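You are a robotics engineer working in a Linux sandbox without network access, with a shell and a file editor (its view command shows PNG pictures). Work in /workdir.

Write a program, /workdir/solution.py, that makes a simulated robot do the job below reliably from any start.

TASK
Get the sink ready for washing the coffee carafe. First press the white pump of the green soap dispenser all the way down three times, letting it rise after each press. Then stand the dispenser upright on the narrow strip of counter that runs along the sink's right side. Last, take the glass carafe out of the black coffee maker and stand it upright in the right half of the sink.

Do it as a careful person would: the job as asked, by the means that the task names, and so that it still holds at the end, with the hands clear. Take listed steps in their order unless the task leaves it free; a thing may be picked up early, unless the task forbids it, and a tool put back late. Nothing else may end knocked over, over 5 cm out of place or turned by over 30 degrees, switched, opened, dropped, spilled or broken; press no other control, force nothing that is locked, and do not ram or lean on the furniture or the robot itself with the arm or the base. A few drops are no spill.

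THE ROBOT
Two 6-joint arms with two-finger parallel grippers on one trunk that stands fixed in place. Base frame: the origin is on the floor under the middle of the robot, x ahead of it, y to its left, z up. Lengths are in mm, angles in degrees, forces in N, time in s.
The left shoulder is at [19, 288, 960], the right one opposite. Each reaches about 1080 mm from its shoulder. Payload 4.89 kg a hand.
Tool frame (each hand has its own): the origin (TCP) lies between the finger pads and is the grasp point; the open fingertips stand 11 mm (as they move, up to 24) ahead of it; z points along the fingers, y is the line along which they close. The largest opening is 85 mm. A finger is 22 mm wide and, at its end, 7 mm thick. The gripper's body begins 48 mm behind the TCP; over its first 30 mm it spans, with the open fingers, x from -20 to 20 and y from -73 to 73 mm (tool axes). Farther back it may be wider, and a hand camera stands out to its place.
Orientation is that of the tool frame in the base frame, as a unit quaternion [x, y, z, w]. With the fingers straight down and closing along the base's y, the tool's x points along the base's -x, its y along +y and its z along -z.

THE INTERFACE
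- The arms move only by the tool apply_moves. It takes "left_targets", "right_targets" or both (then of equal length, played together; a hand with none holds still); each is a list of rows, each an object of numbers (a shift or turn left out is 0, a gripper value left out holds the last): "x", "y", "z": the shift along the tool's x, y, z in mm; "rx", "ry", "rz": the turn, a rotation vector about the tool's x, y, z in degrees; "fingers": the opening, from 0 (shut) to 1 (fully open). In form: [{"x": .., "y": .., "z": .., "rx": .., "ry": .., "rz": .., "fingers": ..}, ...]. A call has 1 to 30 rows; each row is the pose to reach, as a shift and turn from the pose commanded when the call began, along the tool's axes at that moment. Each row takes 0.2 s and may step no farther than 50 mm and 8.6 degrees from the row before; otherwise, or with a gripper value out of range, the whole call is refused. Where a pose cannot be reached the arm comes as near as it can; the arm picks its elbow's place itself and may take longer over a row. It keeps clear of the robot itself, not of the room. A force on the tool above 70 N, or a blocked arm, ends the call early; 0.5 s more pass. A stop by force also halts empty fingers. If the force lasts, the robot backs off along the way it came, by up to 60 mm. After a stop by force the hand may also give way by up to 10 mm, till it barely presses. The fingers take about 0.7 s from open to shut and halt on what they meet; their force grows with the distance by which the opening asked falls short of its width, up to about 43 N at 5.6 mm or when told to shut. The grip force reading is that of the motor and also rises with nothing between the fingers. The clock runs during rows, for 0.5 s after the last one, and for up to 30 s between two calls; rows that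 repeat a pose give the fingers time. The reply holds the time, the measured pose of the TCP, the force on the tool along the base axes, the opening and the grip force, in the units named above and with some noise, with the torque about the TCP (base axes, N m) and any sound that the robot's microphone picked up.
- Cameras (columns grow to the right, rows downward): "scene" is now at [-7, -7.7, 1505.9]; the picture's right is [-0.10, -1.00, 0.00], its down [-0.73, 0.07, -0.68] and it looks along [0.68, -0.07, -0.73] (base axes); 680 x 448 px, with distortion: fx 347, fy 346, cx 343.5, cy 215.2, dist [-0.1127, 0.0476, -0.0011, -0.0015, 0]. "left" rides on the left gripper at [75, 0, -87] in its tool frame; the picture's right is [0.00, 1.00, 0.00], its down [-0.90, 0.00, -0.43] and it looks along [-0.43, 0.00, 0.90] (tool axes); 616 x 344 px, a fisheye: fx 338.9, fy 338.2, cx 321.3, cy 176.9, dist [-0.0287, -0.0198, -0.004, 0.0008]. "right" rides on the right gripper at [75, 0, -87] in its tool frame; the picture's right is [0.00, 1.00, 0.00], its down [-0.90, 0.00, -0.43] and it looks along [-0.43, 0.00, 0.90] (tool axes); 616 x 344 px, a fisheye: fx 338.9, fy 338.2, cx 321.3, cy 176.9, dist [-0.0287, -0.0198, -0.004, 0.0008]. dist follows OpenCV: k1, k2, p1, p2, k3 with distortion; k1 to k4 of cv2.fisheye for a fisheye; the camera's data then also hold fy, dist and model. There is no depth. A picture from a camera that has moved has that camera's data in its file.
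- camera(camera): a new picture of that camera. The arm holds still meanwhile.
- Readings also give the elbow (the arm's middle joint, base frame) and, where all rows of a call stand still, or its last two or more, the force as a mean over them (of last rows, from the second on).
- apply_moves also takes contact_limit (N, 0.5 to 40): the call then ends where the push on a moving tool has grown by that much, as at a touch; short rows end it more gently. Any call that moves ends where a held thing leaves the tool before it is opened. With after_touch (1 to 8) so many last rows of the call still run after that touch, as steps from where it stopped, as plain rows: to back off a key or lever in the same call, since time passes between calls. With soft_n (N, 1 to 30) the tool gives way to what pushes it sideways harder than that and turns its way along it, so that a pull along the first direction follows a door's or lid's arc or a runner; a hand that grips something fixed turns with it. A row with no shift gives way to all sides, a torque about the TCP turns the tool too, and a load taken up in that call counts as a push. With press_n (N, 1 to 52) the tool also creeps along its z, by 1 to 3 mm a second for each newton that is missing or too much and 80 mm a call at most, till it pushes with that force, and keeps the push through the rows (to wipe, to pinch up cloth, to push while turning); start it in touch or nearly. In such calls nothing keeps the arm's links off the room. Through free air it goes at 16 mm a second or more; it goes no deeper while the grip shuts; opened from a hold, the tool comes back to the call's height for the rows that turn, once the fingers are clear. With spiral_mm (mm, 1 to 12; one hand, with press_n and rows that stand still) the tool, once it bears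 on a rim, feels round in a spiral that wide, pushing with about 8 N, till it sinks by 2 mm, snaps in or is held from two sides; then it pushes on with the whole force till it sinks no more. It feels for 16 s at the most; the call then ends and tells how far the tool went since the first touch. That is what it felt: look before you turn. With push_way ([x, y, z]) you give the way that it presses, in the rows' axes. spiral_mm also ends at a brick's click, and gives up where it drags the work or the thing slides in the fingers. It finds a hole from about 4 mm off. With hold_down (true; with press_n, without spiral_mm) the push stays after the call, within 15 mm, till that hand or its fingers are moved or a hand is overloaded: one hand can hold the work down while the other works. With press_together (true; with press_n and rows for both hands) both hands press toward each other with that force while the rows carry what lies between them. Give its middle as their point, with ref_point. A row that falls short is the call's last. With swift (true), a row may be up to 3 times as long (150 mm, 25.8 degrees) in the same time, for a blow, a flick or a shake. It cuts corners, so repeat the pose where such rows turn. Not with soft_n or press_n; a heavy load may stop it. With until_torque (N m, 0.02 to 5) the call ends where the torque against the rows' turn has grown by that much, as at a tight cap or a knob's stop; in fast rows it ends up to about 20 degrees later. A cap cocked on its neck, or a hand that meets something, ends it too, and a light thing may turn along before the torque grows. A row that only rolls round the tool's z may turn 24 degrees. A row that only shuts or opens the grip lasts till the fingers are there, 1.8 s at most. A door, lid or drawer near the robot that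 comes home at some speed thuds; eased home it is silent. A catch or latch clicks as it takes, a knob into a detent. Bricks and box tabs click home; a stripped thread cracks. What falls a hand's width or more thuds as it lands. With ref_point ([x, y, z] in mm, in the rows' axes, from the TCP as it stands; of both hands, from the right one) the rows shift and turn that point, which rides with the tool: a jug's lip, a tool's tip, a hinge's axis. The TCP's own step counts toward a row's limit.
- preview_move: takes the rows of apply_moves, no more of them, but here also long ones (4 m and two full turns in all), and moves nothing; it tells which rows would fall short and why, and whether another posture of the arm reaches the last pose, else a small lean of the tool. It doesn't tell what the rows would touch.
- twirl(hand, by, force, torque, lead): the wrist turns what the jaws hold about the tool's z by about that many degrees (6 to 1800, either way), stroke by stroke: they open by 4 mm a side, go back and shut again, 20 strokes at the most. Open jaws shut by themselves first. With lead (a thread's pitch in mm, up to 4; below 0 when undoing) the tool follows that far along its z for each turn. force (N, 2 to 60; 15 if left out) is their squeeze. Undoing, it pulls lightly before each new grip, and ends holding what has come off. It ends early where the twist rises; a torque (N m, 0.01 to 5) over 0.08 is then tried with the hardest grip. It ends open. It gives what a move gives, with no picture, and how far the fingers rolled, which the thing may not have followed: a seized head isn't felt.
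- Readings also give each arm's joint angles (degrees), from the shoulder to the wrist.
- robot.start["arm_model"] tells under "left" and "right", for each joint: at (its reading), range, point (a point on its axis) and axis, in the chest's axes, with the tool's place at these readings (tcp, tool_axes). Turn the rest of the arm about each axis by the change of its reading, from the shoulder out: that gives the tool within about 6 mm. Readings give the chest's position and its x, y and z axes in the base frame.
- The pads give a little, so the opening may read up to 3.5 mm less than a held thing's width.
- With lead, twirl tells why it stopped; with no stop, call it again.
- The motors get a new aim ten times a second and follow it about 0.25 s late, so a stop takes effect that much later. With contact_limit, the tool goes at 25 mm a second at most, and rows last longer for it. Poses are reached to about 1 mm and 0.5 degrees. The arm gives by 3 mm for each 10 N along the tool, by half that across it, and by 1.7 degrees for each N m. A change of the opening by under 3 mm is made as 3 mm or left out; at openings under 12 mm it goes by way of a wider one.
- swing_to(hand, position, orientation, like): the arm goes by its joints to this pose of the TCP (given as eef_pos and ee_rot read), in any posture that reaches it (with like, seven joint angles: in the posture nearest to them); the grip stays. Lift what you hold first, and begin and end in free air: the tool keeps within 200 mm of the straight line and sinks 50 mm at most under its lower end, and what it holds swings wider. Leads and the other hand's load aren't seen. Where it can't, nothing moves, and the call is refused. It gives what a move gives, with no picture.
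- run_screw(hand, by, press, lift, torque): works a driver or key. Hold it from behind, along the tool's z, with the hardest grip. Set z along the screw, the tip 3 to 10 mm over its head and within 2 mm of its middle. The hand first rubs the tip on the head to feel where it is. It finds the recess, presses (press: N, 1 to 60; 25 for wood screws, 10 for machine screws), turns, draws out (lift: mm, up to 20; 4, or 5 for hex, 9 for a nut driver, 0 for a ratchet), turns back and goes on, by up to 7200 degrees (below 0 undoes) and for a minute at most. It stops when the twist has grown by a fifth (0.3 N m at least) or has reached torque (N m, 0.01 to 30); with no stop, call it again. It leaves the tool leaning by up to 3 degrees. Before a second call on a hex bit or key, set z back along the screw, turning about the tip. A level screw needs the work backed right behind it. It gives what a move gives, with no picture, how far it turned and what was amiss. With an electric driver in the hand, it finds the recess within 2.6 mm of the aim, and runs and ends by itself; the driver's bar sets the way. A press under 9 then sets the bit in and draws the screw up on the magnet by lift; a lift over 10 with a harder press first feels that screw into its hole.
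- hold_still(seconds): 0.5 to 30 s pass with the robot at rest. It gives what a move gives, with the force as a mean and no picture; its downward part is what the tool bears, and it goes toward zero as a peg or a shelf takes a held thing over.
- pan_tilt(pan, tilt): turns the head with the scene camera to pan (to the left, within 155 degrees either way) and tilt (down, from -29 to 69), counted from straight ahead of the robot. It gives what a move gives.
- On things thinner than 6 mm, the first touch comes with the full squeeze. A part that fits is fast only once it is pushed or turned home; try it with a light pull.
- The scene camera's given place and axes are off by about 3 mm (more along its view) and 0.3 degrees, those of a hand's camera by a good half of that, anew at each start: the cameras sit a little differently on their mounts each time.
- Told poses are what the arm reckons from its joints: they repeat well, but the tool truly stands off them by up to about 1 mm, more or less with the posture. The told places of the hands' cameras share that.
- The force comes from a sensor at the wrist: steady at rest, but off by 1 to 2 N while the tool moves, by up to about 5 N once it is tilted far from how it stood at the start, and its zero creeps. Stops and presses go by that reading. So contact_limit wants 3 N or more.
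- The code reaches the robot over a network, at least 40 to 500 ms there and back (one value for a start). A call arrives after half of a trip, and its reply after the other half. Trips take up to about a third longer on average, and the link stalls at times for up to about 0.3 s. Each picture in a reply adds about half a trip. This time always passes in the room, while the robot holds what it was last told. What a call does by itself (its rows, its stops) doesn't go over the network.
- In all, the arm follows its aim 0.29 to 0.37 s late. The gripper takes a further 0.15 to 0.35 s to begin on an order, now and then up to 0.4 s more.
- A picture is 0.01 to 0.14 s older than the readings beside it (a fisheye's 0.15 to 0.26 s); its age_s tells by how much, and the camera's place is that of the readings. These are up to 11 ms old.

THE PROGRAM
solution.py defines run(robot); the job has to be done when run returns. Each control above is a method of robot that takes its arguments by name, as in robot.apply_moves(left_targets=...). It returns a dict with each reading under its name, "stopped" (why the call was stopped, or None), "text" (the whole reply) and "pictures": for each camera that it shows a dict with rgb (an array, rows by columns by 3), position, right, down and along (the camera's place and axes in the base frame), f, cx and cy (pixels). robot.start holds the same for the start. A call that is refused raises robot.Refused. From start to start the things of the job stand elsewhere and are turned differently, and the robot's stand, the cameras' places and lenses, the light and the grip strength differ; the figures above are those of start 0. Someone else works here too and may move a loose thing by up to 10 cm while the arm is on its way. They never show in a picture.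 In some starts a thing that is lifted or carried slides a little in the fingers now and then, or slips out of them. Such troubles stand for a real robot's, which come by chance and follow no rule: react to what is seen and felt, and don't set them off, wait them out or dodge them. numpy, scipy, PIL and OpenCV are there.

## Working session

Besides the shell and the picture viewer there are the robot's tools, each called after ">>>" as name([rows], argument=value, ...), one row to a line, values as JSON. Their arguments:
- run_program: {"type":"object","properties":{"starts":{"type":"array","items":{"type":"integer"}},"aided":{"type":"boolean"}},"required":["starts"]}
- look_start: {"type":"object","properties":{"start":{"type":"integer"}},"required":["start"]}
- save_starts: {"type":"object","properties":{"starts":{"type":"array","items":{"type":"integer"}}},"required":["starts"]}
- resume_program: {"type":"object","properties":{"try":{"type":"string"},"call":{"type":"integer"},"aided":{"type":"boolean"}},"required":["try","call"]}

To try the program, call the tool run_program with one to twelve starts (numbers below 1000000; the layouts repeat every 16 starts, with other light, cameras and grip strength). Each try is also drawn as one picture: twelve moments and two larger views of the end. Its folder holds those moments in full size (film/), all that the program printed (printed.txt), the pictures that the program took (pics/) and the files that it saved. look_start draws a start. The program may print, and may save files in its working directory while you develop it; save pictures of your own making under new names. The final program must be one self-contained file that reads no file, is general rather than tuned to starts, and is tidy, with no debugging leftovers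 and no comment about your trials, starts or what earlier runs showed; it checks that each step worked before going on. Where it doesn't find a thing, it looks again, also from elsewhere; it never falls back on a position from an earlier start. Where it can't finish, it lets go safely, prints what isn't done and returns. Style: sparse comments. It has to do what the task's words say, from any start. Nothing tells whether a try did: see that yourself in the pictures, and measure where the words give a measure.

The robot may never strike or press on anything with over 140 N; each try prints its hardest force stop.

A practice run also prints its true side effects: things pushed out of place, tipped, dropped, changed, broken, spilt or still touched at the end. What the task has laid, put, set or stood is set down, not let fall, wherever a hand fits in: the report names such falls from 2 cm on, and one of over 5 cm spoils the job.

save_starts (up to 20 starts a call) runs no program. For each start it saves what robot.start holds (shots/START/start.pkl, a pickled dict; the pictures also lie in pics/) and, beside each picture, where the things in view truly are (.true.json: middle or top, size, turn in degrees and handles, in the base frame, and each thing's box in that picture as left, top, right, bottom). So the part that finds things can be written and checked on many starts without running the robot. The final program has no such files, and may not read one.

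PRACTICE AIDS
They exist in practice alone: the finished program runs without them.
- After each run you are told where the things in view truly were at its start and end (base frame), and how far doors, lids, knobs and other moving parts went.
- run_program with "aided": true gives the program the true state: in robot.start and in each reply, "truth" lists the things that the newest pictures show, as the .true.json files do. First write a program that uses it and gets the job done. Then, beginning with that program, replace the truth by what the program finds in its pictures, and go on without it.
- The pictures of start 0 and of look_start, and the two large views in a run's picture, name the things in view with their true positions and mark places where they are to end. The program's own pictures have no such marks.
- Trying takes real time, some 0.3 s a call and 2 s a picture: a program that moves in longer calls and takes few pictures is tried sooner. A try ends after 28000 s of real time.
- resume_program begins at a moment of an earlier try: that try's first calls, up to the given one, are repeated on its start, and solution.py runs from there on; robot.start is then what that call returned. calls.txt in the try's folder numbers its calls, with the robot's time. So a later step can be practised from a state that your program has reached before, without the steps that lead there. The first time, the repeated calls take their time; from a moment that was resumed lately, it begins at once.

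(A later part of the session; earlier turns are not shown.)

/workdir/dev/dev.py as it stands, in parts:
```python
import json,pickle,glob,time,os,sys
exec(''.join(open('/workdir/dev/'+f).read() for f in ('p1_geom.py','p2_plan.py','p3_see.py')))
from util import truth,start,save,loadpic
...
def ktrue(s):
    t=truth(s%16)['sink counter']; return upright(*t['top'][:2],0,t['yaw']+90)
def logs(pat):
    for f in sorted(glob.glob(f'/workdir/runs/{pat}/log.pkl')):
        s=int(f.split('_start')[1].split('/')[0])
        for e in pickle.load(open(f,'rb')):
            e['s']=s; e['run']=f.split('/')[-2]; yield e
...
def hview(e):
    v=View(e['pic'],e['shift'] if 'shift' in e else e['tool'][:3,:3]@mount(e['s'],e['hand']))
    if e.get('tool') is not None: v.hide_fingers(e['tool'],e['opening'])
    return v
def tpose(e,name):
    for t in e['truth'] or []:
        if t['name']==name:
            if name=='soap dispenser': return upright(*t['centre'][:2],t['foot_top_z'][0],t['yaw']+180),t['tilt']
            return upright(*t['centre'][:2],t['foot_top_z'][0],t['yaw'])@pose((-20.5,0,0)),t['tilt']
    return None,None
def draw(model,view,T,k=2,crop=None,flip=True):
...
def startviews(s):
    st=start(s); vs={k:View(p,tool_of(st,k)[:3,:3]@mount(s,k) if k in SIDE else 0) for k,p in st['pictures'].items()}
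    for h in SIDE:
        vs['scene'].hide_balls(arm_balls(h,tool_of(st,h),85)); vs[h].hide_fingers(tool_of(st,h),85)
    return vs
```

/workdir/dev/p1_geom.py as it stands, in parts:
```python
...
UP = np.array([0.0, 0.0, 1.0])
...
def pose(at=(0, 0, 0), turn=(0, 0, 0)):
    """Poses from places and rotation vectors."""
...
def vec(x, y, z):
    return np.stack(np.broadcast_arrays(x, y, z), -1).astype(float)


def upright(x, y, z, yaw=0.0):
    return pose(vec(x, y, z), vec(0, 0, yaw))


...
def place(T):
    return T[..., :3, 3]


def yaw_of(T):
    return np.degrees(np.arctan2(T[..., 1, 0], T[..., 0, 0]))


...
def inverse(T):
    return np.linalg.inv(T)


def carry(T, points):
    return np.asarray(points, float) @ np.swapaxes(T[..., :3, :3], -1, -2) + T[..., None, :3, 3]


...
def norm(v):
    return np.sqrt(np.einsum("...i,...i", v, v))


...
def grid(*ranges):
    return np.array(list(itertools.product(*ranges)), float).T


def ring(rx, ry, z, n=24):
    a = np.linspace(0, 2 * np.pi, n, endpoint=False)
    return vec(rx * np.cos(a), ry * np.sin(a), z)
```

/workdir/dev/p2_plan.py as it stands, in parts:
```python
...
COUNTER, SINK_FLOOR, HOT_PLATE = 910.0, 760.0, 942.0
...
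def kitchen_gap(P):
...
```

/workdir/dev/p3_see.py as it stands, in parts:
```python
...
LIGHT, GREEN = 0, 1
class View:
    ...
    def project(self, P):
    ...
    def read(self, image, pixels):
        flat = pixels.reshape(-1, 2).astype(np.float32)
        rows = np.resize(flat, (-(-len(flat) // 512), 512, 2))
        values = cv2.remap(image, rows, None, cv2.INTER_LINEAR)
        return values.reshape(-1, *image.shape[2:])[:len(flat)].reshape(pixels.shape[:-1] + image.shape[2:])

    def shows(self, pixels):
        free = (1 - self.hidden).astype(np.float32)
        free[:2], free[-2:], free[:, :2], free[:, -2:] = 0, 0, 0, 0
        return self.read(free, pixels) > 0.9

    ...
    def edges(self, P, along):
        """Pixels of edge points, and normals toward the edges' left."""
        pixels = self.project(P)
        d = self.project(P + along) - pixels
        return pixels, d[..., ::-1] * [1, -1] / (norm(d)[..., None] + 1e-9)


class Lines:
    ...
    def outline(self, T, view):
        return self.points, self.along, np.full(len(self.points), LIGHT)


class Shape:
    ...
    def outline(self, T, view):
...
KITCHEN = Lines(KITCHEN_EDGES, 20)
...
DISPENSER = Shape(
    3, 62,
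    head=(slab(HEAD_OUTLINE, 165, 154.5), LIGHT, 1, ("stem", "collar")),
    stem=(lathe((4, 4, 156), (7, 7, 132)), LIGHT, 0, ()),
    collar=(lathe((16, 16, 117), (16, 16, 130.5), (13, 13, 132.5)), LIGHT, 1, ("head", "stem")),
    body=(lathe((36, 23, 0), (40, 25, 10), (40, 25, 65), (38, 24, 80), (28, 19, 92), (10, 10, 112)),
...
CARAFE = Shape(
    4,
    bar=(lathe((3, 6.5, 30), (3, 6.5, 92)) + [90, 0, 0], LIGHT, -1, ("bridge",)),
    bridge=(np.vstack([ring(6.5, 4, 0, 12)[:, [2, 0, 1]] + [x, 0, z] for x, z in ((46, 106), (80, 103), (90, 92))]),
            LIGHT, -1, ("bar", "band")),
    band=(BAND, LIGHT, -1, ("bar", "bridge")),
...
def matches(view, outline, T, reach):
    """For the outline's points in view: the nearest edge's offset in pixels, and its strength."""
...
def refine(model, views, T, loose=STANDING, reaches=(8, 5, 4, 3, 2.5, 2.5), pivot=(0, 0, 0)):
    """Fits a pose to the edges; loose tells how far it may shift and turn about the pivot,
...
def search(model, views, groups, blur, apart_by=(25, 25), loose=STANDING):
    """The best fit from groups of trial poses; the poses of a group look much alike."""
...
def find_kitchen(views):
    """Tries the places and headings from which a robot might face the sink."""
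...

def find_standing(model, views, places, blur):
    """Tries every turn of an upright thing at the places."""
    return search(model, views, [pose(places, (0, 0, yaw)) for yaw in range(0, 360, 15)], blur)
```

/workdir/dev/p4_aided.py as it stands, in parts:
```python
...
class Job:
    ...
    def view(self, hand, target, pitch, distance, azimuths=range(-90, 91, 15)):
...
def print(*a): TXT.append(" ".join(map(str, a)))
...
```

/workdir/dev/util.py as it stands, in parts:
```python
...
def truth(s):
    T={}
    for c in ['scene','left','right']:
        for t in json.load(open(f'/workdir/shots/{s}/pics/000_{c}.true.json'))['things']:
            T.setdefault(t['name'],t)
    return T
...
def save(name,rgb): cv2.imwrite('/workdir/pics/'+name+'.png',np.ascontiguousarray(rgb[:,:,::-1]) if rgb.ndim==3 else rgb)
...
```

```bash
cd /workdir/dev; python - <<'EOF'
s=open('p3_see.py').read()
a=s.index('def find_standing')
s=s[:a]+'''def find_standing(model, view, places, spacing):
    """Tries every turn of an upright thing at the places."""
    fits = [(None, 0.0)]
    cells = np.round(places / 160)
    for cell in np.unique(cells, axis=0):
        near = places[(cells == cell).all(1)]
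        blur = int(np.clip(0.5 * spacing * view.picture["f"] / norm(near.mean(0) + 90 * UP - view.position), 2, 8))
        fits.append(search(model, [view], [pose(near, (0, 0, yaw)) for yaw in range(0, 360, 12)], blur))
    return max(fits, key=lambda fit: fit[1])


def standing_places(kitchen, spacing):
    """Places on the sink's floor and on the counters."""
    x, y = grid(range(-170, 330, spacing), range(-700, 650, spacing))
    P = np.vstack([vec(x, y, SINK_FLOOR), vec(x, y, COUNTER)])
    borne = (kitchen_gap(P) < 0.5) & (kitchen_gap(P + 20 * UP) > 10)
    return carry(kitchen, P[borne])


def find_dispenser(view, kitchen):
    places = standing_places(kitchen, 4)
    pixels = view.project(places[:, None] + ring(18, 18, 82, 8))
    green = (view.read(view.layers[GREEN], pixels) > 0.3).mean(1)
    return find_standing(DISPENSER, view, places[green > max(0.2, 0.6 * green.max())], 5)
'''
open('p3_see.py','w').write(s)
EOF
cat > t12.py <<'EOF'
from dev import *
import collections
R=collections.defaultdict(list)
for e in logs('00[56]_*'):
    if e['tag'] in ('survey','prepress','hover','postpress','pregrasp','around','placed','cview','cplaced'):
        T,tilt=tpose(e,'soap dispenser'); v=hview(e)
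        t=time.time(); F,q=find_dispenser(v,ktrue(e['s'])); t=time.time()-t
        if T is None or F is None:
            print(e['run'],e['tag'],'truth',T is not None,'q',round(q,2),round(t,1)); continue
        D=inverse(T)@F
        if norm(place(D))>4 or abs(yaw_of(D))>5: print('BAD',e['run'],e['n'],e['tag'],place(D),yaw_of(D),round(q,2))
        R[e['tag']].append([*place(D),yaw_of(D),q*100,t])
for s in range(16):
    t=truth(s)['soap dispenser']; T=upright(*t['centre'][:2],760,t['yaw']+180)
    for k,v in startviews(s).items():
        t=time.time(); F,q=find_dispenser(v,ktrue(s)); t=time.time()-t
        if F is None: print(s,k,None); continue
        D=inverse(T)@F
        print(s,k,place(D),yaw_of(D).round(),round(q,2),round(t,1))
for k in R:
    a=np.array(R[k]); print(k,len(a),'mean',a.mean(0),'maxabs',np.abs(a).max(0),'minq',a[:,4].min().round())
EOF
python t12.py
```

```text
BAD 005_start2 12 cview [3.4 3.4 0. ] -7.062234924079849 0.81
005_start2 cplaced truth True q 0.0 0.1
005_start2 cplaced truth True q 0.0 0.1
BAD 006_start0 12 cview [-1.4 -4.8  0. ] 7.222835616466629 1.0
006_start0 cplaced truth True q 0.0 0.1
BAD 006_start0 21 cplaced [7.  4.3 0. ] -40.92952716221215 0.91
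BAD 006_start1 7 around [ 1.9 -0.   0. ] 6.3792800864118675 0.7
BAD 006_start1 11 placed [ 0.7 -0.4  0. ] 179.39125461066396 0.85
BAD 006_start1 12 cview [-2.9  1.8  0. ] 156.31453070203756 1.0
006_start1 cplaced truth True q 0.0 0.1
BAD 006_start1 21 cplaced [-0.2 -3.2  0. ] 7.236047681276041 0.76
BAD 006_start11 6 pregrasp [ 0.2 -0.5  0. ] 177.11761258135334 0.51
BAD 006_start11 11 placed [ 0.3 -0.9  0. ] 178.76523572342754 0.75
BAD 006_start11 12 cview [0.2 6.6 0. ] -38.19290189090401 1.0
BAD 006_start11 20 cplaced [  80.4 -373.9    0. ] 99.89614552913338 0.56
BAD 006_start11 21 cplaced [  92.2 -578.2    0. ] 90.52228958058697 0.26
BAD 006_start14 0 survey [4.5 2.7 0. ] 0.6445640244942613 0.87
BAD 006_start14 7 around [ 1.7 -0.6  0. ] 179.88023031416046 0.53
BAD 006_start14 12 cview [4.  3.8 0. ] 3.1233223124494938 0.76
006_start14 cplaced truth True q 0.0 0.1
BAD 006_start14 21 cplaced [ 5.  -1.2  0. ] -3.984590847487312 0.62
BAD 006_start3 12 cview [-3.2 -9.5  0. ] 13.124699019287824 0.91
006_start3 cplaced truth True q 0.0 0.1
006_start3 cplaced truth True q 0.0 0.1
BAD 006_start5 12 cview [-4.3 -1.   0. ] 3.3935166975525726 0.89
006_start5 cplaced truth True q 0.0 0.1
006_start5 cplaced truth True q 0.0 0.1
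BAD 006_start7 3 hover [ 0.9 -0.5  0. ] 88.52246009731536 0.48
BAD 006_start7 12 cview [0.3 1.  0. ] -9.679802612277493 0.79
006_start7 cplaced truth True q 0.0 0.1
006_start7 cplaced truth True q 0.0 0.1
0 scene [-5.   1.6  0. ] -9.0 0.94 0.8
0 right None
0 left [ 1. -4.  0.] -145.0 0.8 0.4
1 scene [-10.3   2.8   0. ] -1.0 1.0 0.8
1 right [-12.2   3.8   0. ] -172.0 0.91 0.6
1 left [-3.7 -2.3  0. ] -7.0 0.97 0.7
2 scene [-8.3 -0.8  0. ] 0.0 0.94 0.7
2 right [0.3 3.6 0. ] 17.0 0.92 0.6
2 left [-0.5  1.6  0. ] 177.0 0.86 0.5
3 scene [-4.3  0.1  0. ] 1.0 0.99 0.4
3 right [ -6.6 -11.3   0. ] -12.0 1.0 0.7
3 left None
4 scene [-2.2  7.3  0. ] -0.0 0.94 0.7
4 right [-4.2 -2.3  0. ] -2.0 0.99 0.5
4 left [-0.9 -2.5  0. ] -4.0 0.98 0.6
5 scene [  4.5 -10.6   0. ] -9.0 0.81 0.4
5 right [-19.4  17.2   0. ] -67.0 0.97 0.2
5 left [-1.4  0.2  0. ] -0.0 0.96 0.5
6 scene [-1.7 -1.8  0. ] -6.0 0.99 0.4
6 right [ 0.6 -0.8  0. ] 92.0 0.79 0.3
6 left [-1.1  0.8  0. ] 1.0 0.93 0.2
7 scene [ 2.1 -7.6  0. ] 5.0 1.0 0.7
7 right [-5.5 -8.5  0. ] 145.0 0.93 0.8
7 left [ 0.6 -4.5  0. ] 3.0 0.77 0.5
8 scene [-7.2 11.6  0. ] -0.0 0.96 0.4
8 right [-5.9  7.8  0. ] -1.0 0.86 0.4
8 left [-1.9 -2.5  0. ] -10.0 0.81 0.2
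9 scene [-2.2  4.4  0. ] -1.0 0.92 0.6
9 right [-4.2  4.6  0. ] -13.0 0.68 0.3
9 left [-0.   1.8  0. ] 2.0 0.82 0.2
10 scene [12.6  3.7  0. ] 3.0 0.97 0.6
10 right None
10 left [1.  1.2 0. ] -0.0 0.95 0.4
11 scene [ 0.9 -2.9  0. ] 2.0 1.0 0.6
11 right None
11 left None
12 scene [-7.8  4.3  0. ] -7.0 0.98 0.5
12 right [ 7.  -2.3  0. ] -3.0 0.99 0.4
12 left [-0.5 -0.1  0. ] -3.0 0.88 0.5
13 scene [8.3 1.3 0. ] 1.0 0.9 0.5
13 right [-2.3 -3.5  0. ] 11.0 0.86 0.4
13 left [-16.3   7.2   0. ] 172.0 0.73 0.4
14 scene [4.2 3.9 0. ] 4.0 1.0 0.5
14 right None
14 left None
15 scene [ 1.7 -1.6  0. ] -1.0 0.91 0.7
15 right None
15 left [4.1 0.9 0. ] 10.0 0.84 0.5
survey 8 mean [ 0.5 -0.3  0.   0.  89.6  0.3] maxabs [ 4.5  3.2  0.   0.9 94.1  0.4] minq 77.0
prepress 8 mean [ 0.4 -0.3  0.  -0.4 84.9  0.3] maxabs [ 2.6  1.9  0.   1.8 95.1  0.5] minq 58.0
hover 24 mean [ 0.5 -0.2  0.   2.8 72.   0.3] maxabs [ 1.9  1.   0.  88.5 92.2  0.6] minq 48.0
postpress 8 mean [ 0.4 -0.   0.  -0.2 84.9  0.3] maxabs [ 2.7  1.6  0.   1.5 93.1  0.5] minq 62.0
pregrasp 8 mean [ 0.7 -0.4  0.  22.1 79.4  0.3] maxabs [  2.9   1.4   0.  177.1  95.6   0.5] minq 51.0
around 8 mean [ 1.1  0.   0.  23.1 63.4  0.4] maxabs [  1.9   0.7   0.  179.9  83.5   0.6] minq 37.0
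placed 8 mean [ 0.7 -0.3  0.  44.6 76.5  0.3] maxabs [  2.5   1.3   0.  179.4  95.9   0.6] minq 58.0
cview 8 mean [-0.5  0.2  0.  16.  89.5  0.8] maxabs [  4.3   9.5   0.  156.3 100.    1.3] minq 76.0
cplaced 5 mean [  36.9 -190.5    0.    30.5   62.4    0.5] maxabs [ 92.2 578.2   0.   99.9  91.5   0.9] minq 26.0
```

```bash
cd /workdir/dev; cat > t13.py <<'EOF'
from dev import *
ims=[]
for e in logs('00[56]_*'):
    if (e['s'],e['n']) in ((1,11),(11,6),(11,11),(14,7),(7,3),(1,12)):
        T,tilt=tpose(e,'soap dispenser'); v=hview(e)
        F,q=find_dispenser(v,ktrue(e['s']))
        print(q,refine(DISPENSER,[v],T)[1])
        ims+=[draw(DISPENSER,v,F,1.4,(480,480)),draw(DISPENSER,v,refine(DISPENSER,[v],T)[0],1.4,(480,480))]
save('o',sheet(ims,4))
EOF
python t13.py
```

```text
0.8473650778756904 0.7744443958975521
0.9999487281156108 0.9090423123344288
0.5059249408080438 0.5018978691252586
0.7529059704243627 0.7221946429803161
0.5252201416843135 0.49273798825699744
0.4818140614655565 0.48698257005012446
```

View /workdir/pics/o.png

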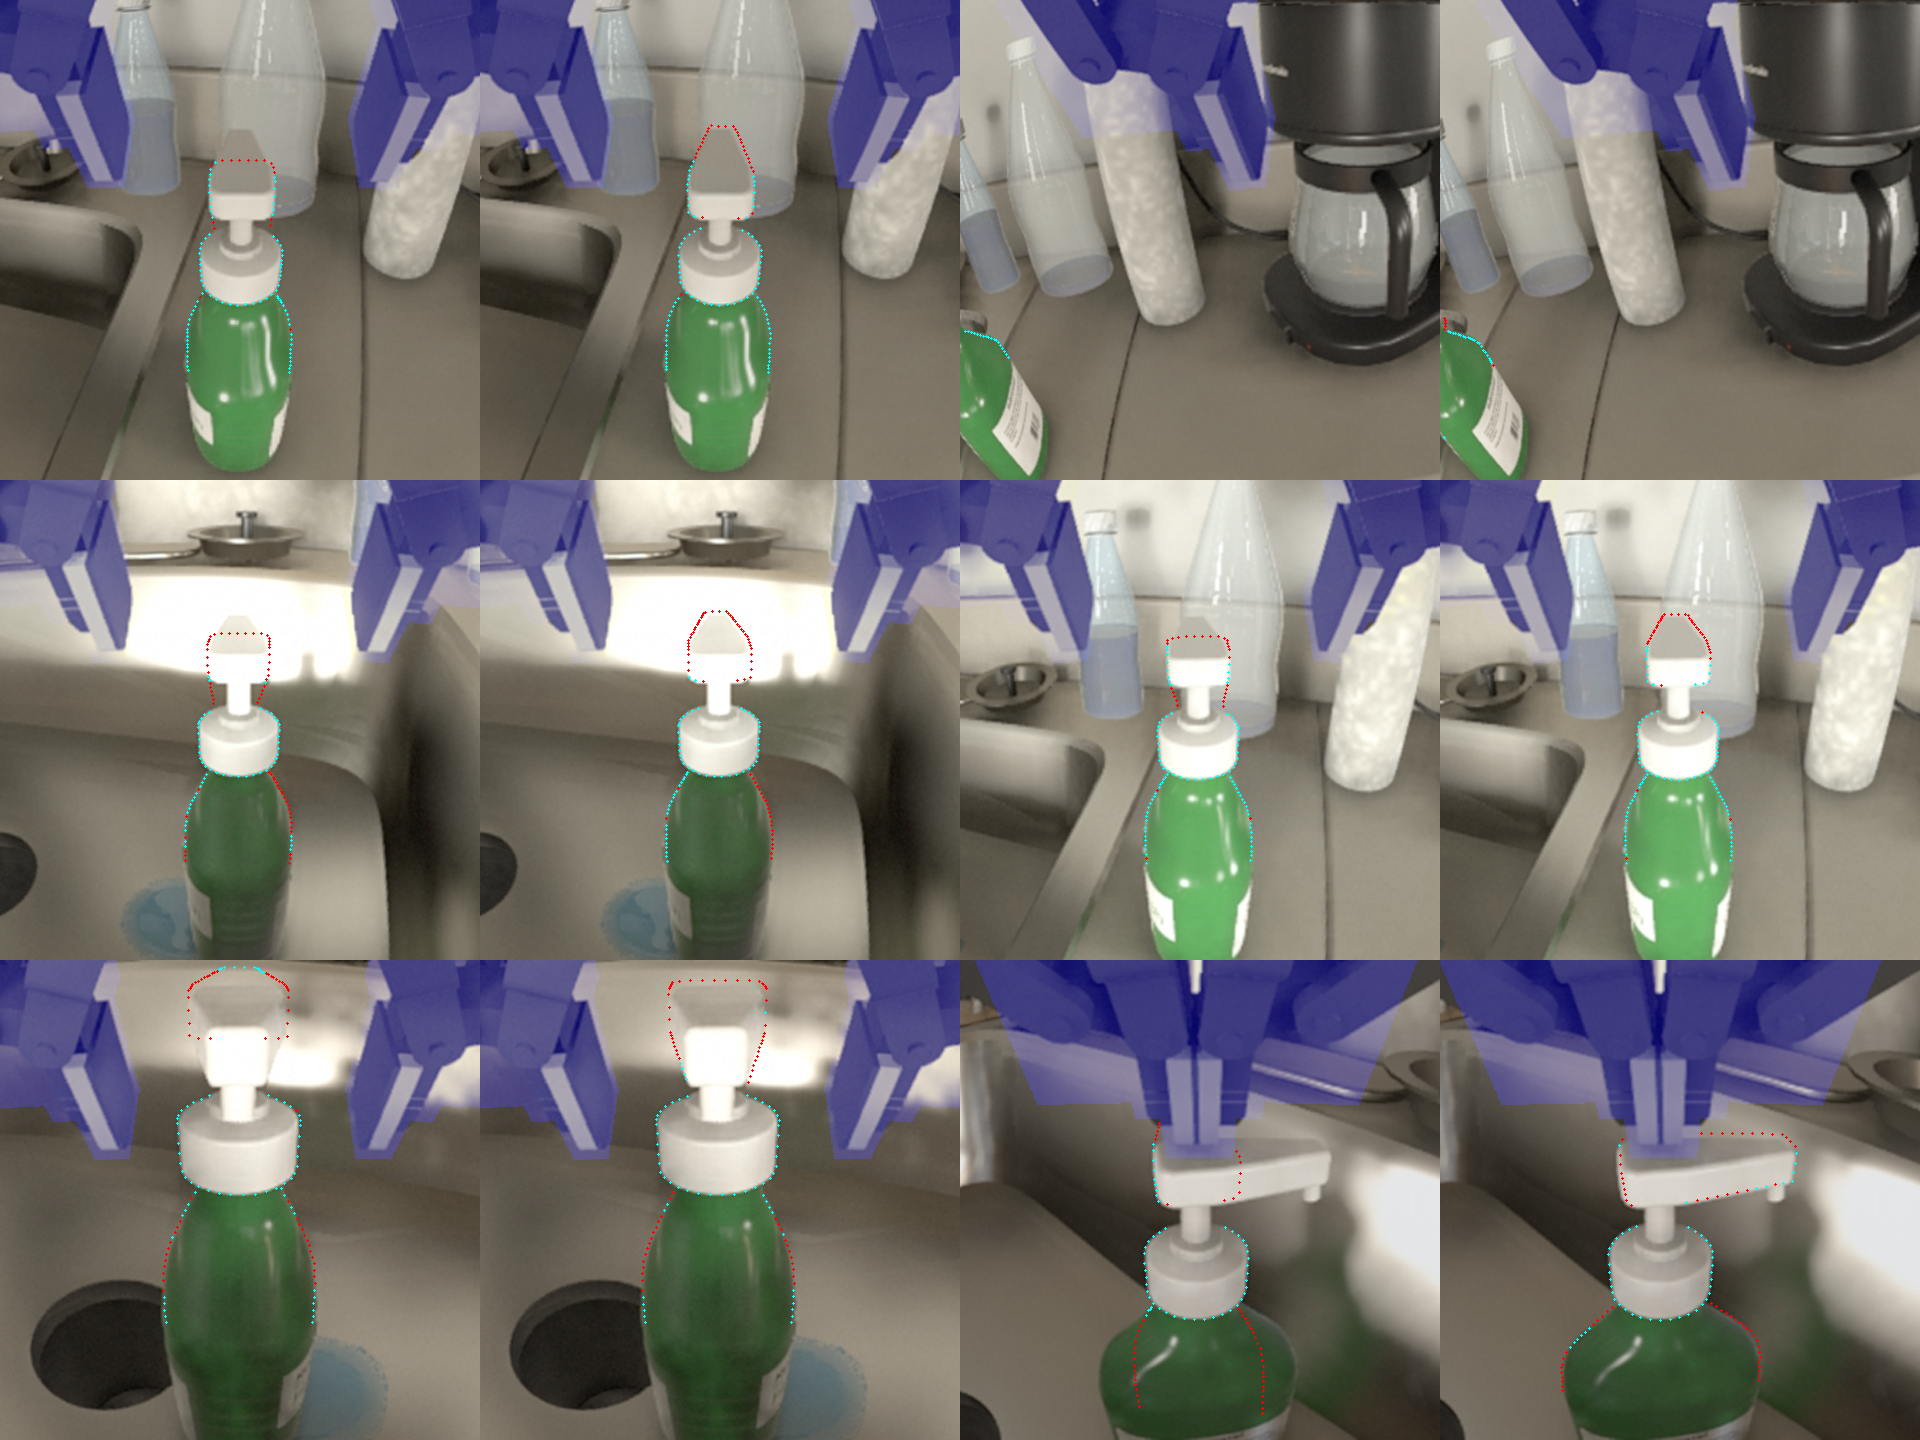

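```bash
cd /workdir/dev; cat >> p3_see.py <<'EOF'


def find_carafe(view, places, spacing):
    """Keeps the places where something light stands under something dark, and tries those."""
    toward = view.position - places
    toward[:, 2] = 0
    front = places + 47 * toward / norm(toward)[:, None]
    side = np.cross(UP, toward) / norm(toward)[:, None]
    across = front[:, None] + side[:, None] * np.array([-22, -11, 0, 11, 22])[:, None]
    glass, band = (view.project(across + z * UP) for z in (76, 102))
    contrast = view.read(view.layers[LIGHT], glass) - view.read(view.layers[LIGHT], band)
    contrast = np.median(contrast * view.shows(glass) * view.shows(band), axis=1)
    best = np.argsort(-contrast)[:300]
    return find_standing(CARAFE, view, places[best[contrast[best] > 0.25]], spacing)
EOF
cat > t14.py <<'EOF'
from dev import *
import collections
R=collections.defaultdict(list)
M0=upright(219,-280,910,118)
for e in logs('00[56]_*'):
    if e['tag'] in ('cview','cpre','caround','cplaced','survey'):
        T,tilt=tpose(e,'coffee carafe'); v=hview(e); K=ktrue(e['s'])
        x,y=grid(range(-30,31,4),range(-30,31,4))
        t=time.time()
        F,q=find_carafe(v,carry(K@M0,vec(x,y,32)),4)
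        F2,q2=find_carafe(v,standing_places(K,7),7)
        t=time.time()-t
        print(e['run'],e['tag'],'plate',round(q,2),'else',round(q2,2),end=' ')
        if q2>q: F,q=F2,q2
        if T is None or F is None:
            print('truth',T is not None,'q',round(q,2),round(t,1)); continue
        D=inverse(T)@F
        print(place(D),yaw_of(D).round(1),round(t,1))
EOF
python t14.py
```

```text
005_start2 survey plate 0.98 else 0.7 [ 5.5 -6.8  0. ] 158.6 2.3
005_start2 cview plate 0.7 else 0.42 [0.5 0.3 0. ] -0.1 2.9
005_start2 cpre plate 0.93 else 0.23 [0.5 0.1 0. ] -0.2 1.3
005_start2 caround plate 0.74 else 0.36 [-0.  -0.6  0. ] -172.1 0.8
005_start2 cplaced plate 0.0 else 0.85 [ 1.  -0.1  0. ] -0.2 0.8
005_start2 cplaced plate 0.0 else 0.8 [2.1 0.  0. ] -0.2 1.8
006_start0 survey plate 0.0 else 0.31 [ -10.9 -429.5 -182. ] 25.2 1.9
006_start0 cview plate 0.59 else 0.48 [ 2.7 -0.5  0. ] 10.2 2.2
006_start0 cpre plate 0.83 else 0.27 [1.9 0.6 0. ] -136.9 1.6
006_start0 caround plate 0.66 else 0.35 [1.1 0.5 0. ] -174.9 1.0
006_start0 cplaced plate 0.0 else 0.94 [0.5 0.3 0. ] 0.4 0.8
006_start0 cplaced plate 0.0 else 0.81 [1.9 1.9 0. ] 1.2 1.7
006_start1 survey plate 0.0 else 0.26 [ 310.5 -608.8  -32. ] 83.5 1.5
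006_start1 cview plate 0.6 else 0.42 [1.1 0.7 0. ] 153.8 2.0
006_start1 cpre plate 0.91 else 0.32 [1.1 1.  0. ] -0.4 1.7
006_start1 caround plate 0.0 else 0.12 [112.9   3.  -32. ] -37.5 0.5
006_start1 cplaced plate 0.0 else 0.91 [-0.2 -0.2  0. ] -0.4 1.1
006_start1 cplaced plate 0.0 else 0.75 [0.5 1.  0. ] -0.1 2.1
006_start11 survey plate 0.0 else 0.24 [   0.1 -474.2 -182. ] 63.5 1.3
006_start11 cview plate 0.69 else 0.47 [0.5 1.5 0. ] -0.4 2.6
006_start11 cpre plate 0.93 else 0.33 [0.  1.2 0. ] -0.5 1.6
006_start11 caround plate 0.93 else 0.45 [0.8 1.2 0. ] -0.2 1.0
006_start11 cplaced plate 0.0 else 0.99 [1.  1.5 0. ] -0.2 1.4
006_start11 cplaced plate 0.0 else 0.92 [2.7 1.7 0. ] -0.3 1.6
006_start14 survey plate 0.0 else 0.3 [ 264.7 -770.6 -182. ] -91.3 1.8
006_start14 cview plate 0.7 else 0.47 [5.  0.9 0. ] -0.1 2.6
006_start14 cpre plate 0.69 else 0.34 [4.2 0.3 0. ] -0.1 2.2
006_start14 caround plate 0.74 else 0.49 [3.6 0.5 0. ] -0.4 1.4
006_start14 cplaced plate 0.0 else 0.74 [ 3.1 -0.4  0. ] -0.2 1.0
006_start14 cplaced plate 0.0 else 0.74 [3.9 0.2 0. ] -0.3 1.6
006_start3 survey plate 0.87 else 0.63 [ 0.7 -5.4  0. ] 158.6 2.3
006_start3 cview plate 0.56 else 0.45 [ 0.4 -0.9  0. ] 10.8 1.7
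006_start3 cpre plate 0.9 else 0.33 [ 0.8 -0.4  0. ] 0.1 1.1
006_start3 caround plate 0.75 else 0.34 [ 0.3 -0.3  0. ] 138.0 0.7
006_start3 cplaced plate 0.0 else 0.77 [-1.8 -0.3  0. ] 0.4 1.0
006_start3 cplaced plate 0.0 else 0.85 [ 0.8 -1.2  0. ] 1.0 1.5
006_start5 survey plate 0.97 else 0.69 [ 2.3 -1.   0. ] 158.2 2.3
006_start5 cview plate 0.77 else 0.41 [-0.9  0.8  0. ] -0.2 2.7
006_start5 cpre plate 0.91 else 0.3 [-0.8  0.1  0. ] -0.2 1.5
006_start5 caround plate 0.77 else 0.38 [-1.3 -0.   0. ] -172.2 1.2
006_start5 cplaced plate 0.0 else 0.84 [-0.2  0.4  0. ] -0.2 1.0
006_start5 cplaced plate 0.0 else 0.87 [-0.2  0.2  0. ] 0.2 1.4
006_start7 survey plate 0.94 else 0.66 [ 2.1 -0.3  0. ] -123.0 1.9
006_start7 cview plate 0.74 else 0.47 [0.9 1.9 0. ] -0.1 2.2
006_start7 cpre plate 0.94 else 0.23 [1.  1.9 0. ] -0.4 1.2
006_start7 caround plate 0.86 else 0.3 [0.8 1.8 0. ] -0.3 0.6
006_start7 cplaced plate 0.0 else 0.86 [-2.5  1.6  0. ] -0.9 0.9
006_start7 cplaced plate 0.0 else 0.86 [-1.3  1.7  0. ] -0.7 1.3
```

```bash
cd /workdir/dev; python - <<'EOF'
s=open('p3_see.py').read()
a=s.index('def find_standing'); b=s.index('def standing_places')
s=s[:a]+'''def find_standing(model, view, places, spacing):
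    """Finds an upright thing at one of the places, then the turn that explains most of its edges."""
    fits = [(None, 0.0)]
    cells = np.round(places / 160)
    for cell in np.unique(cells, axis=0):
        near = places[(cells == cell).all(1)]
        blur = int(np.clip(0.5 * spacing * view.picture["f"] / norm(near.mean(0) + 90 * UP - view.position), 2, 8))
        fits.append(search(model, [view], [pose(near, (0, 0, yaw)) for yaw in range(0, 360, 20)], blur))
    T, quality = max(fits, key=lambda fit: fit[1])
    if not quality:
        return None, 0.0
    turned = T @ upright(0, 0, 0, np.arange(0, 360, 3))
    found = [(matches(view, model.outline(U, view), U, 3)[3] - 0.25).sum() for U in turned]
    return refine(model, [view], turned[np.argmax(found)], reaches=(5, 4, 3, 2.5, 2.5))


'''+s[b:]
open('p3_see.py','w').write(s)
EOF
python t14.py | grep -v survey; python t12.py | grep -E "BAD|scene|mean"
```

```text
005_start2 cview plate 0.69 else 0.42 [0.5 0.3 0. ] -0.1 2.5
005_start2 cpre plate 0.91 else 0.24 [0.5 0.1 0. ] -0.2 1.2
005_start2 caround plate 0.73 else 0.3 [-0.  -0.6  0. ] -172.1 1.0
005_start2 cplaced plate 0.0 else 0.87 [ 1.  -0.1  0. ] -0.2 0.8
005_start2 cplaced plate 0.0 else 0.81 [2.1 0.  0. ] -0.2 1.7
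006_start0 cview plate 0.7 else 0.48 [ 2.5 -0.6  0. ] -0.9 2.3
006_start0 cpre plate 0.91 else 0.24 [1.6 0.7 0. ] -0.2 1.8
006_start0 caround plate 0.77 else 0.42 [1.3 0.5 0. ] -0.2 1.3
006_start0 cplaced plate 0.0 else 0.93 [0.6 0.4 0. ] 0.4 0.9
006_start0 cplaced plate 0.0 else 0.81 [1.9 1.9 0. ] 1.1 1.7
006_start1 cview plate 0.7 else 0.41 [1.1 0.6 0. ] -0.4 2.1
006_start1 cpre plate 0.93 else 0.3 [1.1 0.9 0. ] -0.4 1.8
006_start1 caround plate 0.0 else 0.26 [ 68.6  39.8 -32. ] -159.6 0.6
006_start1 cplaced plate 0.0 else 0.91 [-0.2 -0.2  0. ] -0.4 1.1
006_start1 cplaced plate 0.0 else 0.75 [0.5 1.  0. ] -0.1 1.9
006_start11 cview plate 0.67 else 0.47 [0.5 1.5 0. ] -0.4 2.4
006_start11 cpre plate 0.96 else 0.33 [0.4 1.  0. ] -0.3 1.7
006_start11 caround plate 0.93 else 0.47 [0.9 1.2 0. ] -0.2 1.2
006_start11 cplaced plate 0.0 else 0.97 [1.1 1.5 0. ] -0.2 1.3
006_start11 cplaced plate 0.0 else 0.92 [2.7 1.7 0. ] -0.3 1.5
006_start14 cview plate 0.71 else 0.47 [5.  0.9 0. ] -0.1 2.4
006_start14 cpre plate 0.68 else 0.33 [4.2 0.3 0. ] -0.1 2.1
006_start14 caround plate 0.74 else 0.48 [3.6 0.5 0. ] -0.4 1.5
006_start14 cplaced plate 0.0 else 0.75 [ 3.1 -0.4  0. ] -0.2 0.9
006_start14 cplaced plate 0.0 else 0.74 [3.9 0.2 0. ] -0.3 1.5
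006_start3 cview plate 0.64 else 0.46 [ 0.3 -1.3  0. ] -0.5 1.8
006_start3 cpre plate 0.9 else 0.34 [ 0.8 -0.4  0. ] 0.1 1.2
006_start3 caround plate 0.66 else 0.3 [ 0.2 -0.5  0. ] 177.5 1.0
006_start3 cplaced plate 0.0 else 0.76 [-1.7 -0.3  0. ] 0.4 1.0
006_start3 cplaced plate 0.0 else 0.86 [ 0.8 -1.2  0. ] 1.0 1.3
006_start5 cview plate 0.78 else 0.44 [-1.   0.8  0. ] -0.2 2.6
006_start5 cpre plate 0.91 else 0.27 [-0.8  0.1  0. ] -0.2 1.7
006_start5 caround plate 0.78 else 0.36 [-1.3 -0.   0. ] -172.2 1.4
006_start5 cplaced plate 0.0 else 0.82 [-0.2  0.3  0. ] -0.2 1.1
006_start5 cplaced plate 0.0 else 0.87 [-0.1  0.2  0. ] 0.2 1.5
006_start7 cview plate 0.74 else 0.49 [0.9 1.8 0. ] -0.1 2.3
006_start7 cpre plate 0.94 else 0.22 [1.  1.9 0. ] -0.4 1.6
006_start7 caround plate 0.86 else 0.42 [0.8 1.8 0. ] -0.3 1.0
006_start7 cplaced plate 0.0 else 0.85 [-2.6  1.6  0. ] -0.9 1.0
006_start7 cplaced plate 0.0 else 0.87 [-1.3  1.7  0. ] -0.7 1.2
BAD 005_start2 12 cview [3.4 3.3 0. ] -6.657051645964133 0.8
BAD 006_start0 12 cview [-1.5 -4.1  0. ] 5.251267554509291 1.0
BAD 006_start0 21 cplaced [ 6.3 -2.8  0. ] -4.266059751797064 0.96
BAD 006_start1 11 placed [ 0.7 -0.5  0. ] 178.79336830098026 0.84
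BAD 006_start1 12 cview [-2.5  3.1  0. ] 155.0805758450784 1.0
BAD 006_start1 21 cplaced [-0.1 -4.4  0. ] -86.65694618596419 0.63
BAD 006_start11 6 pregrasp [ 0.2 -0.5  0. ] 177.86451642237697 0.5
BAD 006_start11 11 placed [ 0.3 -0.9  0. ] -178.38826295724394 0.76
BAD 006_start11 12 cview [-1.8  3.4  0. ] 152.50782827275415 1.0
BAD 006_start11 20 cplaced [  81.7 -367.5    0. ] -57.765048907241535 0.59
BAD 006_start11 21 cplaced [  91.1 -571.1    0. ] 110.4597134335933 0.27
BAD 006_start14 0 survey [4.5 2.7 0. ] 0.6012462887626302 0.87
BAD 006_start14 7 around [ 1.7 -0.6  0. ] 179.33634359866844 0.52
BAD 006_start14 12 cview [3.9 3.8 0. ] 3.1147272001017723 0.73
BAD 006_start14 21 cplaced [ 3.8 -1.3  0. ] 161.73180271175494 0.57
BAD 006_start3 12 cview [-3.8 -2.4  0. ] -6.96643964912654 1.0
BAD 006_start5 12 cview [-4.2 -0.9  0. ] 1.5242853818126227 0.86
BAD 006_start7 12 cview [0.3 1.  0. ] -10.001879499870451 0.81
0 scene [-4.8  1.   0. ] -5.0 0.97 0.9
1 scene [-10.2   2.6   0. ] -0.0 0.99 0.8
2 scene [-8.4 -0.8  0. ] -0.0 0.96 0.7
3 scene [-4.2  0.1  0. ] 1.0 0.99 0.5
4 scene [-2.3  7.2  0. ] 0.0 0.94 0.7
5 scene [  4.6 -11.3   0. ] -6.0 0.84 0.5
6 scene [-1.6 -2.2  0. ] -0.0 0.98 0.5
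7 scene [ 2.1 -7.6  0. ] 6.0 1.0 0.7
8 scene [-7.1 11.6  0. ] -1.0 0.96 0.5
9 scene [-2.2  4.1  0. ] -0.0 0.93 0.6
10 scene [12.9  3.8  0. ] 2.0 0.98 0.6
11 scene [ 1.  -2.9  0. ] 1.0 1.0 0.6
12 scene [-7.7  3.6  0. ] -5.0 0.96 0.6
13 scene [8.4 1.3 0. ] 0.0 0.91 0.6
14 scene [4.6 4.3 0. ] 2.0 1.0 0.6
15 scene [ 1.7 -1.1  0. ] -3.0 0.88 0.7
survey 8 mean [ 0.5 -0.3  0.  -0.  89.6  0.5] maxabs [ 4.5  3.2  0.   1.  95.   0.6] minq 76.0
prepress 8 mean [ 0.4 -0.3  0.  -0.4 84.8  0.5] maxabs [ 2.6  1.9  0.   1.8 96.   0.7] minq 59.0
hover 24 mean [ 0.5 -0.2  0.  -0.8 71.6  0.5] maxabs [ 1.9  1.   0.   5.  90.4  0.7] minq 48.0
postpress 8 mean [ 0.4  0.   0.  -0.2 84.5  0.5] maxabs [ 2.7  1.5  0.   1.4 94.7  0.7] minq 57.0
pregrasp 8 mean [ 0.7 -0.4  0.  22.2 79.8  0.5] maxabs [  2.8   1.4   0.  177.9  95.5   0.6] minq 50.0
around 8 mean [ 1.  -0.   0.  22.2 62.5  0.5] maxabs [  1.9   0.7   0.  179.3  83.5   0.7] minq 37.0
placed 8 mean [ 0.7 -0.3  0.  -0.2 76.7  0.5] maxabs [  2.5   1.2   0.  178.8  97.9   0.6] minq 57.0
cview 8 mean [-0.8  0.9  0.  36.7 89.9  0.8] maxabs [  4.2   4.1   0.  155.1 100.    1.3] minq 73.0
cplaced 5 mean [  36.6 -189.4    0.    24.7   60.3    0.6] maxabs [ 91.1 571.1   0.  161.7  95.8   0.8] minq 27.0
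```

```bash
cd /workdir/dev; grep -h -E "press|down|dz" ../runs/006_start0/log.txt ../runs/006_start7/log.txt ../runs/006_start14/log.txt | cut -c1-150; cat > t15.py <<'EOF'
from dev import *
L=list(logs('00[56]_*'))
for e in L:
    if e['tag']=='survey':
        s=e['s']; K=ktrue(s); vs=startviews(s); F,q=find_kitchen(list(vs.values()))
        out=[]
        for views in ([],[vs['left'],vs['right'],hview(e)],[*vs.values(),hview(e)],[hview(e)]):
            G,q=refine(KITCHEN,views,F,(8,8,0,0,0,.5),(4,3,2.5,2.5),(0,200,900)) if views else (F,q)
            D=inverse(K)@G; out.append(f"{carry(D,[[50,200,0]])[0][:2]-[50,200]} {yaw_of(D):.2f} {q:.2f}")
        print(s,' | '.join(out))
rng=np.random.default_rng(0)
import collections
R=collections.defaultdict(list)
for e in L:
    for name,m,tags in (('coffee carafe',CARAFE,('cpre','caround')),('soap dispenser',DISPENSER,('prepress','hover','pregrasp','around'))):
        if e['tag'] in tags:
            T,tilt=tpose(e,name); v=hview(e)
            for d in (0,4,8,12,20,40,80):
                for i in range(3):
                    a=rng.random()*6.28
                    G=T@upright(d*np.cos(a),d*np.sin(a),0,rng.normal()*(2 if d<5 else 10)*(name!='coffee carafe' or .3))
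                    F,q=refine(m,[v],G,(5,5,0,0,0,3),(12,8,5,4,3,2.5))
                    R[e['tag'],d].append((q,norm(place(F)-place(T)),norm(place(F)-place(G))))
for k in R:
    a=np.array(R[k]); wrong=(a[:,1]>5)
    print(k,'right',(~wrong).sum(),'minq',a[~wrong,0].min(initial=9).round(2),'| wrong',wrong.sum(),'maxq',a[wrong,0].max(initial=0).round(2),'maxq small shift',a[wrong&(a[:,2]<7),0].max(initial=0).round(2))
EOF
python t15.py
```

```text
press lean 20.0 merit 30.0
  press [-0.  -0.2 -9.8] [-0.5  0.1 10.2] 8.9
  press [  0.1  -0.2 -10.9] [-0.4  0.4 11.5] 10.2
  press [ -0.2  -0.4 -12.4] [-0.2  0.4 12.8] 11.5
  press [ -0.1  -0.4 -13.5] [-0.4  0.4 13.9] 12.6
  press [ -0.1  -0.4 -13.9] [-0.7  0.7 15.9] 13.0
  press [ -0.   -0.  -13.9] [-0.2  0.6 14. ] 13.0
  press [ -0.   -0.  -13.9] [-0.4  0.7 16.1] 13.0
  press [ -0.   -0.1 -13.9] [-0.6  0.7 13.6] 13.0
  press [ -0.    0.1 -13.9] [-1.  -0.7 15.7] 13.0
down t 79.3 F [-0.6 -0.2 -1.2] M [0.11, -0.01, 0.1] open 30.4 42.6
   dz [0.1 0.3 0.7]
down t 123.8 F [-0.3 -0.7 -1.1] M [0.24, -0.05, 0.09] open 14.1 43.0
   dz [ 0.2 -0.1  0.7]
press lean 35.0 merit 30.0
  press [  0.2   0.  -11.3] [-1.4 -0.2 11.1] 9.9
  press [ -0.2  -0.3 -12.5] [-1.3 -0.5 12.4] 11.0
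  press [ -0.2  -0.3 -13.9] [-0.6 -0.3 14.2] 12.3
  press [ -0.3  -0.3 -14.5] [-1.1 -0.5 15.7] 13.0
  press [ -0.4  -0.4 -14.6] [-0.5 -0.2 19.1] 13.0
  press [  0.5   0.1 -14.1] [ 0.3 -0.2 14.1] 12.6
  press [  0.1  -0.1 -14.6] [ 2.   0.4 16.2] 13.0
  press [ -0.4   0.  -14.6] [-1.2  0.5 15.3] 13.0
  press [ -0.4   0.  -14.7] [-1.3  0.5 17.6] 13.0
down t 88.3 F [-0.7  0.1 -1. ] M [-0.08, 0.04, 0.02] open 30.0 21.7
   dz [-0.1  0.1  2.7]
down t 137.7 F [-0.8  2.8  1.8] M [-0.15, -0.02, -0.02] open 13.5 22.2
   dz [-0.1 -0.2  1.3]
press lean 30.0 merit 29.04393020957491
  press [-0.3 -0.5 -9.9] [-0.1  0.4  9.3] 8.2
  press [ -0.3  -0.4 -11.3] [-0.2  0.4 10.5] 9.4
  press [  0.2  -0.4 -12.4] [-0.3  0.4 11.4] 10.3
  press [  0.   -0.5 -13.2] [-0.4  0.4 12.5] 11.4
  press [ -0.1  -0.5 -14.5] [-0.4  0.5 13.9] 12.6
  press [ -0.1   0.7 -13.4] [-0.5  0.4 13.6] 11.5
  press [  0.    0.6 -14.5] [-0.2  0.9 14.7] 12.6
  press [ -0.3  -0.5 -13.4] [ 2.2 -1.8 13. ] 11.5
  press [ -0.2  -0.6 -14.4] [ 0.3 -0.4 14.6] 12.5
down t 97.3 F [ 0.7 -0.2 -1.1] M [0.06, 0.06, -0.08] open 30.8 32.8
   dz [-0.3 -0.   0.7]
down t 148.2 F [1.2 0.  0.1] M [-0.03, 0.19, -0.1] open 13.9 33.2
   dz [ 0.3  0.  -0.2]
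2 [-1.5 -0.8] 0.15 0.74 | [-1.7 -0.3] 0.06 0.64 | [-1.6 -0.7] 0.14 0.65 | [-2.3 -0.3] -0.06 0.29
0 [-1.   3.6] -0.04 0.81 | [-0.6  4. ] -0.02 0.65 | [-0.8  3.9] -0.05 0.76 | [-0.1  7.1] 0.71 0.64
1 [ 1.1 -5.4] -0.14 0.76 | [ 0.8 -1.2] -0.05 0.65 | [-0.1 -5.2] -0.05 0.69 | [ 0.2 -1.1] 0.02 0.78
11 [4.8 0.1] -0.42 0.73 | [4.9 0. ] -0.31 0.59 | [5.  0.1] -0.45 0.68 | [4.5 0.1] -0.64 0.41
14 [ 1.2 -0.5] -0.10 0.87 | [-1.4 -0.4] 0.11 0.77 | [-0.9 -0.5] 0.06 0.85 | [-2.2 -0.7] 0.03 0.88
3 [-1.1  0.2] 0.04 0.79 | [-1.2 -0.5] 0.03 0.66 | [-1.1  0.1] 0.05 0.69 | [-0.9 -0. ] 0.12 0.34
5 [ 1.2 -2.4] -0.26 0.74 | [ 0.5 -1.7] -0.17 0.70 | [ 0.9 -1.8] -0.23 0.63 | [-0.4 -0.9] -0.13 0.31
7 [ 0.7 -2.2] -0.03 0.68 | [ 0.1 -2.4] -0.12 0.52 | [ 0.4 -2.4] -0.04 0.60 | [-0.  -2.7] -0.16 0.34
('prepress', 0) right 24 minq 0.58 | wrong 0 maxq 0.0 maxq small shift 0.0
('prepress', 4) right 24 minq 0.58 | wrong 0 maxq 0.0 maxq small shift 0.0
('prepress', 8) right 24 minq 0.44 | wrong 0 maxq 0.0 maxq small shift 0.0
('prepress', 12) right 21 minq 0.17 | wrong 3 maxq 0.33 maxq small shift 0.15
('prepress', 20) right 2 minq 0.85 | wrong 22 maxq 0.36 maxq small shift 0.36
('prepress', 40) right 0 minq 9.0 | wrong 24 maxq 0.19 maxq small shift 0.19
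('prepress', 80) right 0 minq 9.0 | wrong 24 maxq 0.13 maxq small shift 0.13
('hover', 0) right 72 minq 0.45 | wrong 0 maxq 0.0 maxq small shift 0.0
('hover', 4) right 72 minq 0.45 | wrong 0 maxq 0.0 maxq small shift 0.0
('hover', 8) right 69 minq 0.22 | wrong 3 maxq 0.18 maxq small shift 0.18
('hover', 12) right 35 minq 0.15 | wrong 37 maxq 0.31 maxq small shift 0.31
('hover', 20) right 0 minq 9.0 | wrong 72 maxq 0.42 maxq small shift 0.42
('hover', 40) right 0 minq 9.0 | wrong 72 maxq 0.2 maxq small shift 0.2
('hover', 80) right 0 minq 9.0 | wrong 72 maxq 0.22 maxq small shift 0.22
('pregrasp', 0) right 24 minq 0.47 | wrong 0 maxq 0.0 maxq small shift 0.0
('pregrasp', 4) right 24 minq 0.48 | wrong 0 maxq 0.0 maxq small shift 0.0
('pregrasp', 8) right 22 minq 0.41 | wrong 2 maxq 0.4 maxq small shift 0.4
('pregrasp', 12) right 20 minq 0.16 | wrong 4 maxq 0.1 maxq small shift 0.1
('pregrasp', 20) right 3 minq 0.42 | wrong 21 maxq 0.5 maxq small shift 0.34
('pregrasp', 40) right 0 minq 9.0 | wrong 24 maxq 0.22 maxq small shift 0.22
('pregrasp', 80) right 0 minq 9.0 | wrong 24 maxq 0.19 maxq small shift 0.19
('around', 0) right 24 minq 0.35 | wrong 0 maxq 0.0 maxq small shift 0.0
('around', 4) right 24 minq 0.36 | wrong 0 maxq 0.0 maxq small shift 0.0
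('around', 8) right 20 minq 0.13 | wrong 4 maxq 0.36 maxq small shift 0.36
('around', 12) right 9 minq 0.27 | wrong 15 maxq 0.31 maxq small shift 0.31
('around', 20) right 1 minq 0.48 | wrong 23 maxq 0.24 maxq small shift 0.24
('around', 40) right 0 minq 9.0 | wrong 24 maxq 0.21 maxq small shift 0.19
('around', 80) right 0 minq 9.0 | wrong 24 maxq 0.11 maxq small shift 0.11
('cpre', 0) right 24 minq 0.68 | wrong 0 maxq 0.0 maxq small shift 0.0
('cpre', 4) right 24 minq 0.68 | wrong 0 maxq 0.0 maxq small shift 0.0
('cpre', 8) right 24 minq 0.4 | wrong 0 maxq 0.0 maxq small shift 0.0
('cpre', 12) right 22 minq 0.37 | wrong 2 maxq 0.38 maxq small shift 0.38
('cpre', 20) right 15 minq 0.37 | wrong 9 maxq 0.44 maxq small shift 0.39
('cpre', 40) right 0 minq 9.0 | wrong 24 maxq 0.35 maxq small shift 0.28
('cpre', 80) right 0 minq 9.0 | wrong 24 maxq 0.24 maxq small shift 0.24
('caround', 0) right 24 minq 0.76 | wrong 0 maxq 0.0 maxq small shift 0.0
('caround', 4) right 24 minq 0.6 | wrong 0 maxq 0.0 maxq small shift 0.0
('caround', 8) right 22 minq 0.44 | wrong 2 maxq 0.45 maxq small shift 0.45
('caround', 12) right 17 minq 0.38 | wrong 7 maxq 0.58 maxq small shift 0.58
('caround', 20) right 4 minq 0.44 | wrong 20 maxq 0.52 maxq small shift 0.37
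('caround', 40) right 0 minq 9.0 | wrong 24 maxq 0.34 maxq small shift 0.26
('caround', 80) right 0 minq 9.0 | wrong 24 maxq 0.25 maxq small shift 0.25
```

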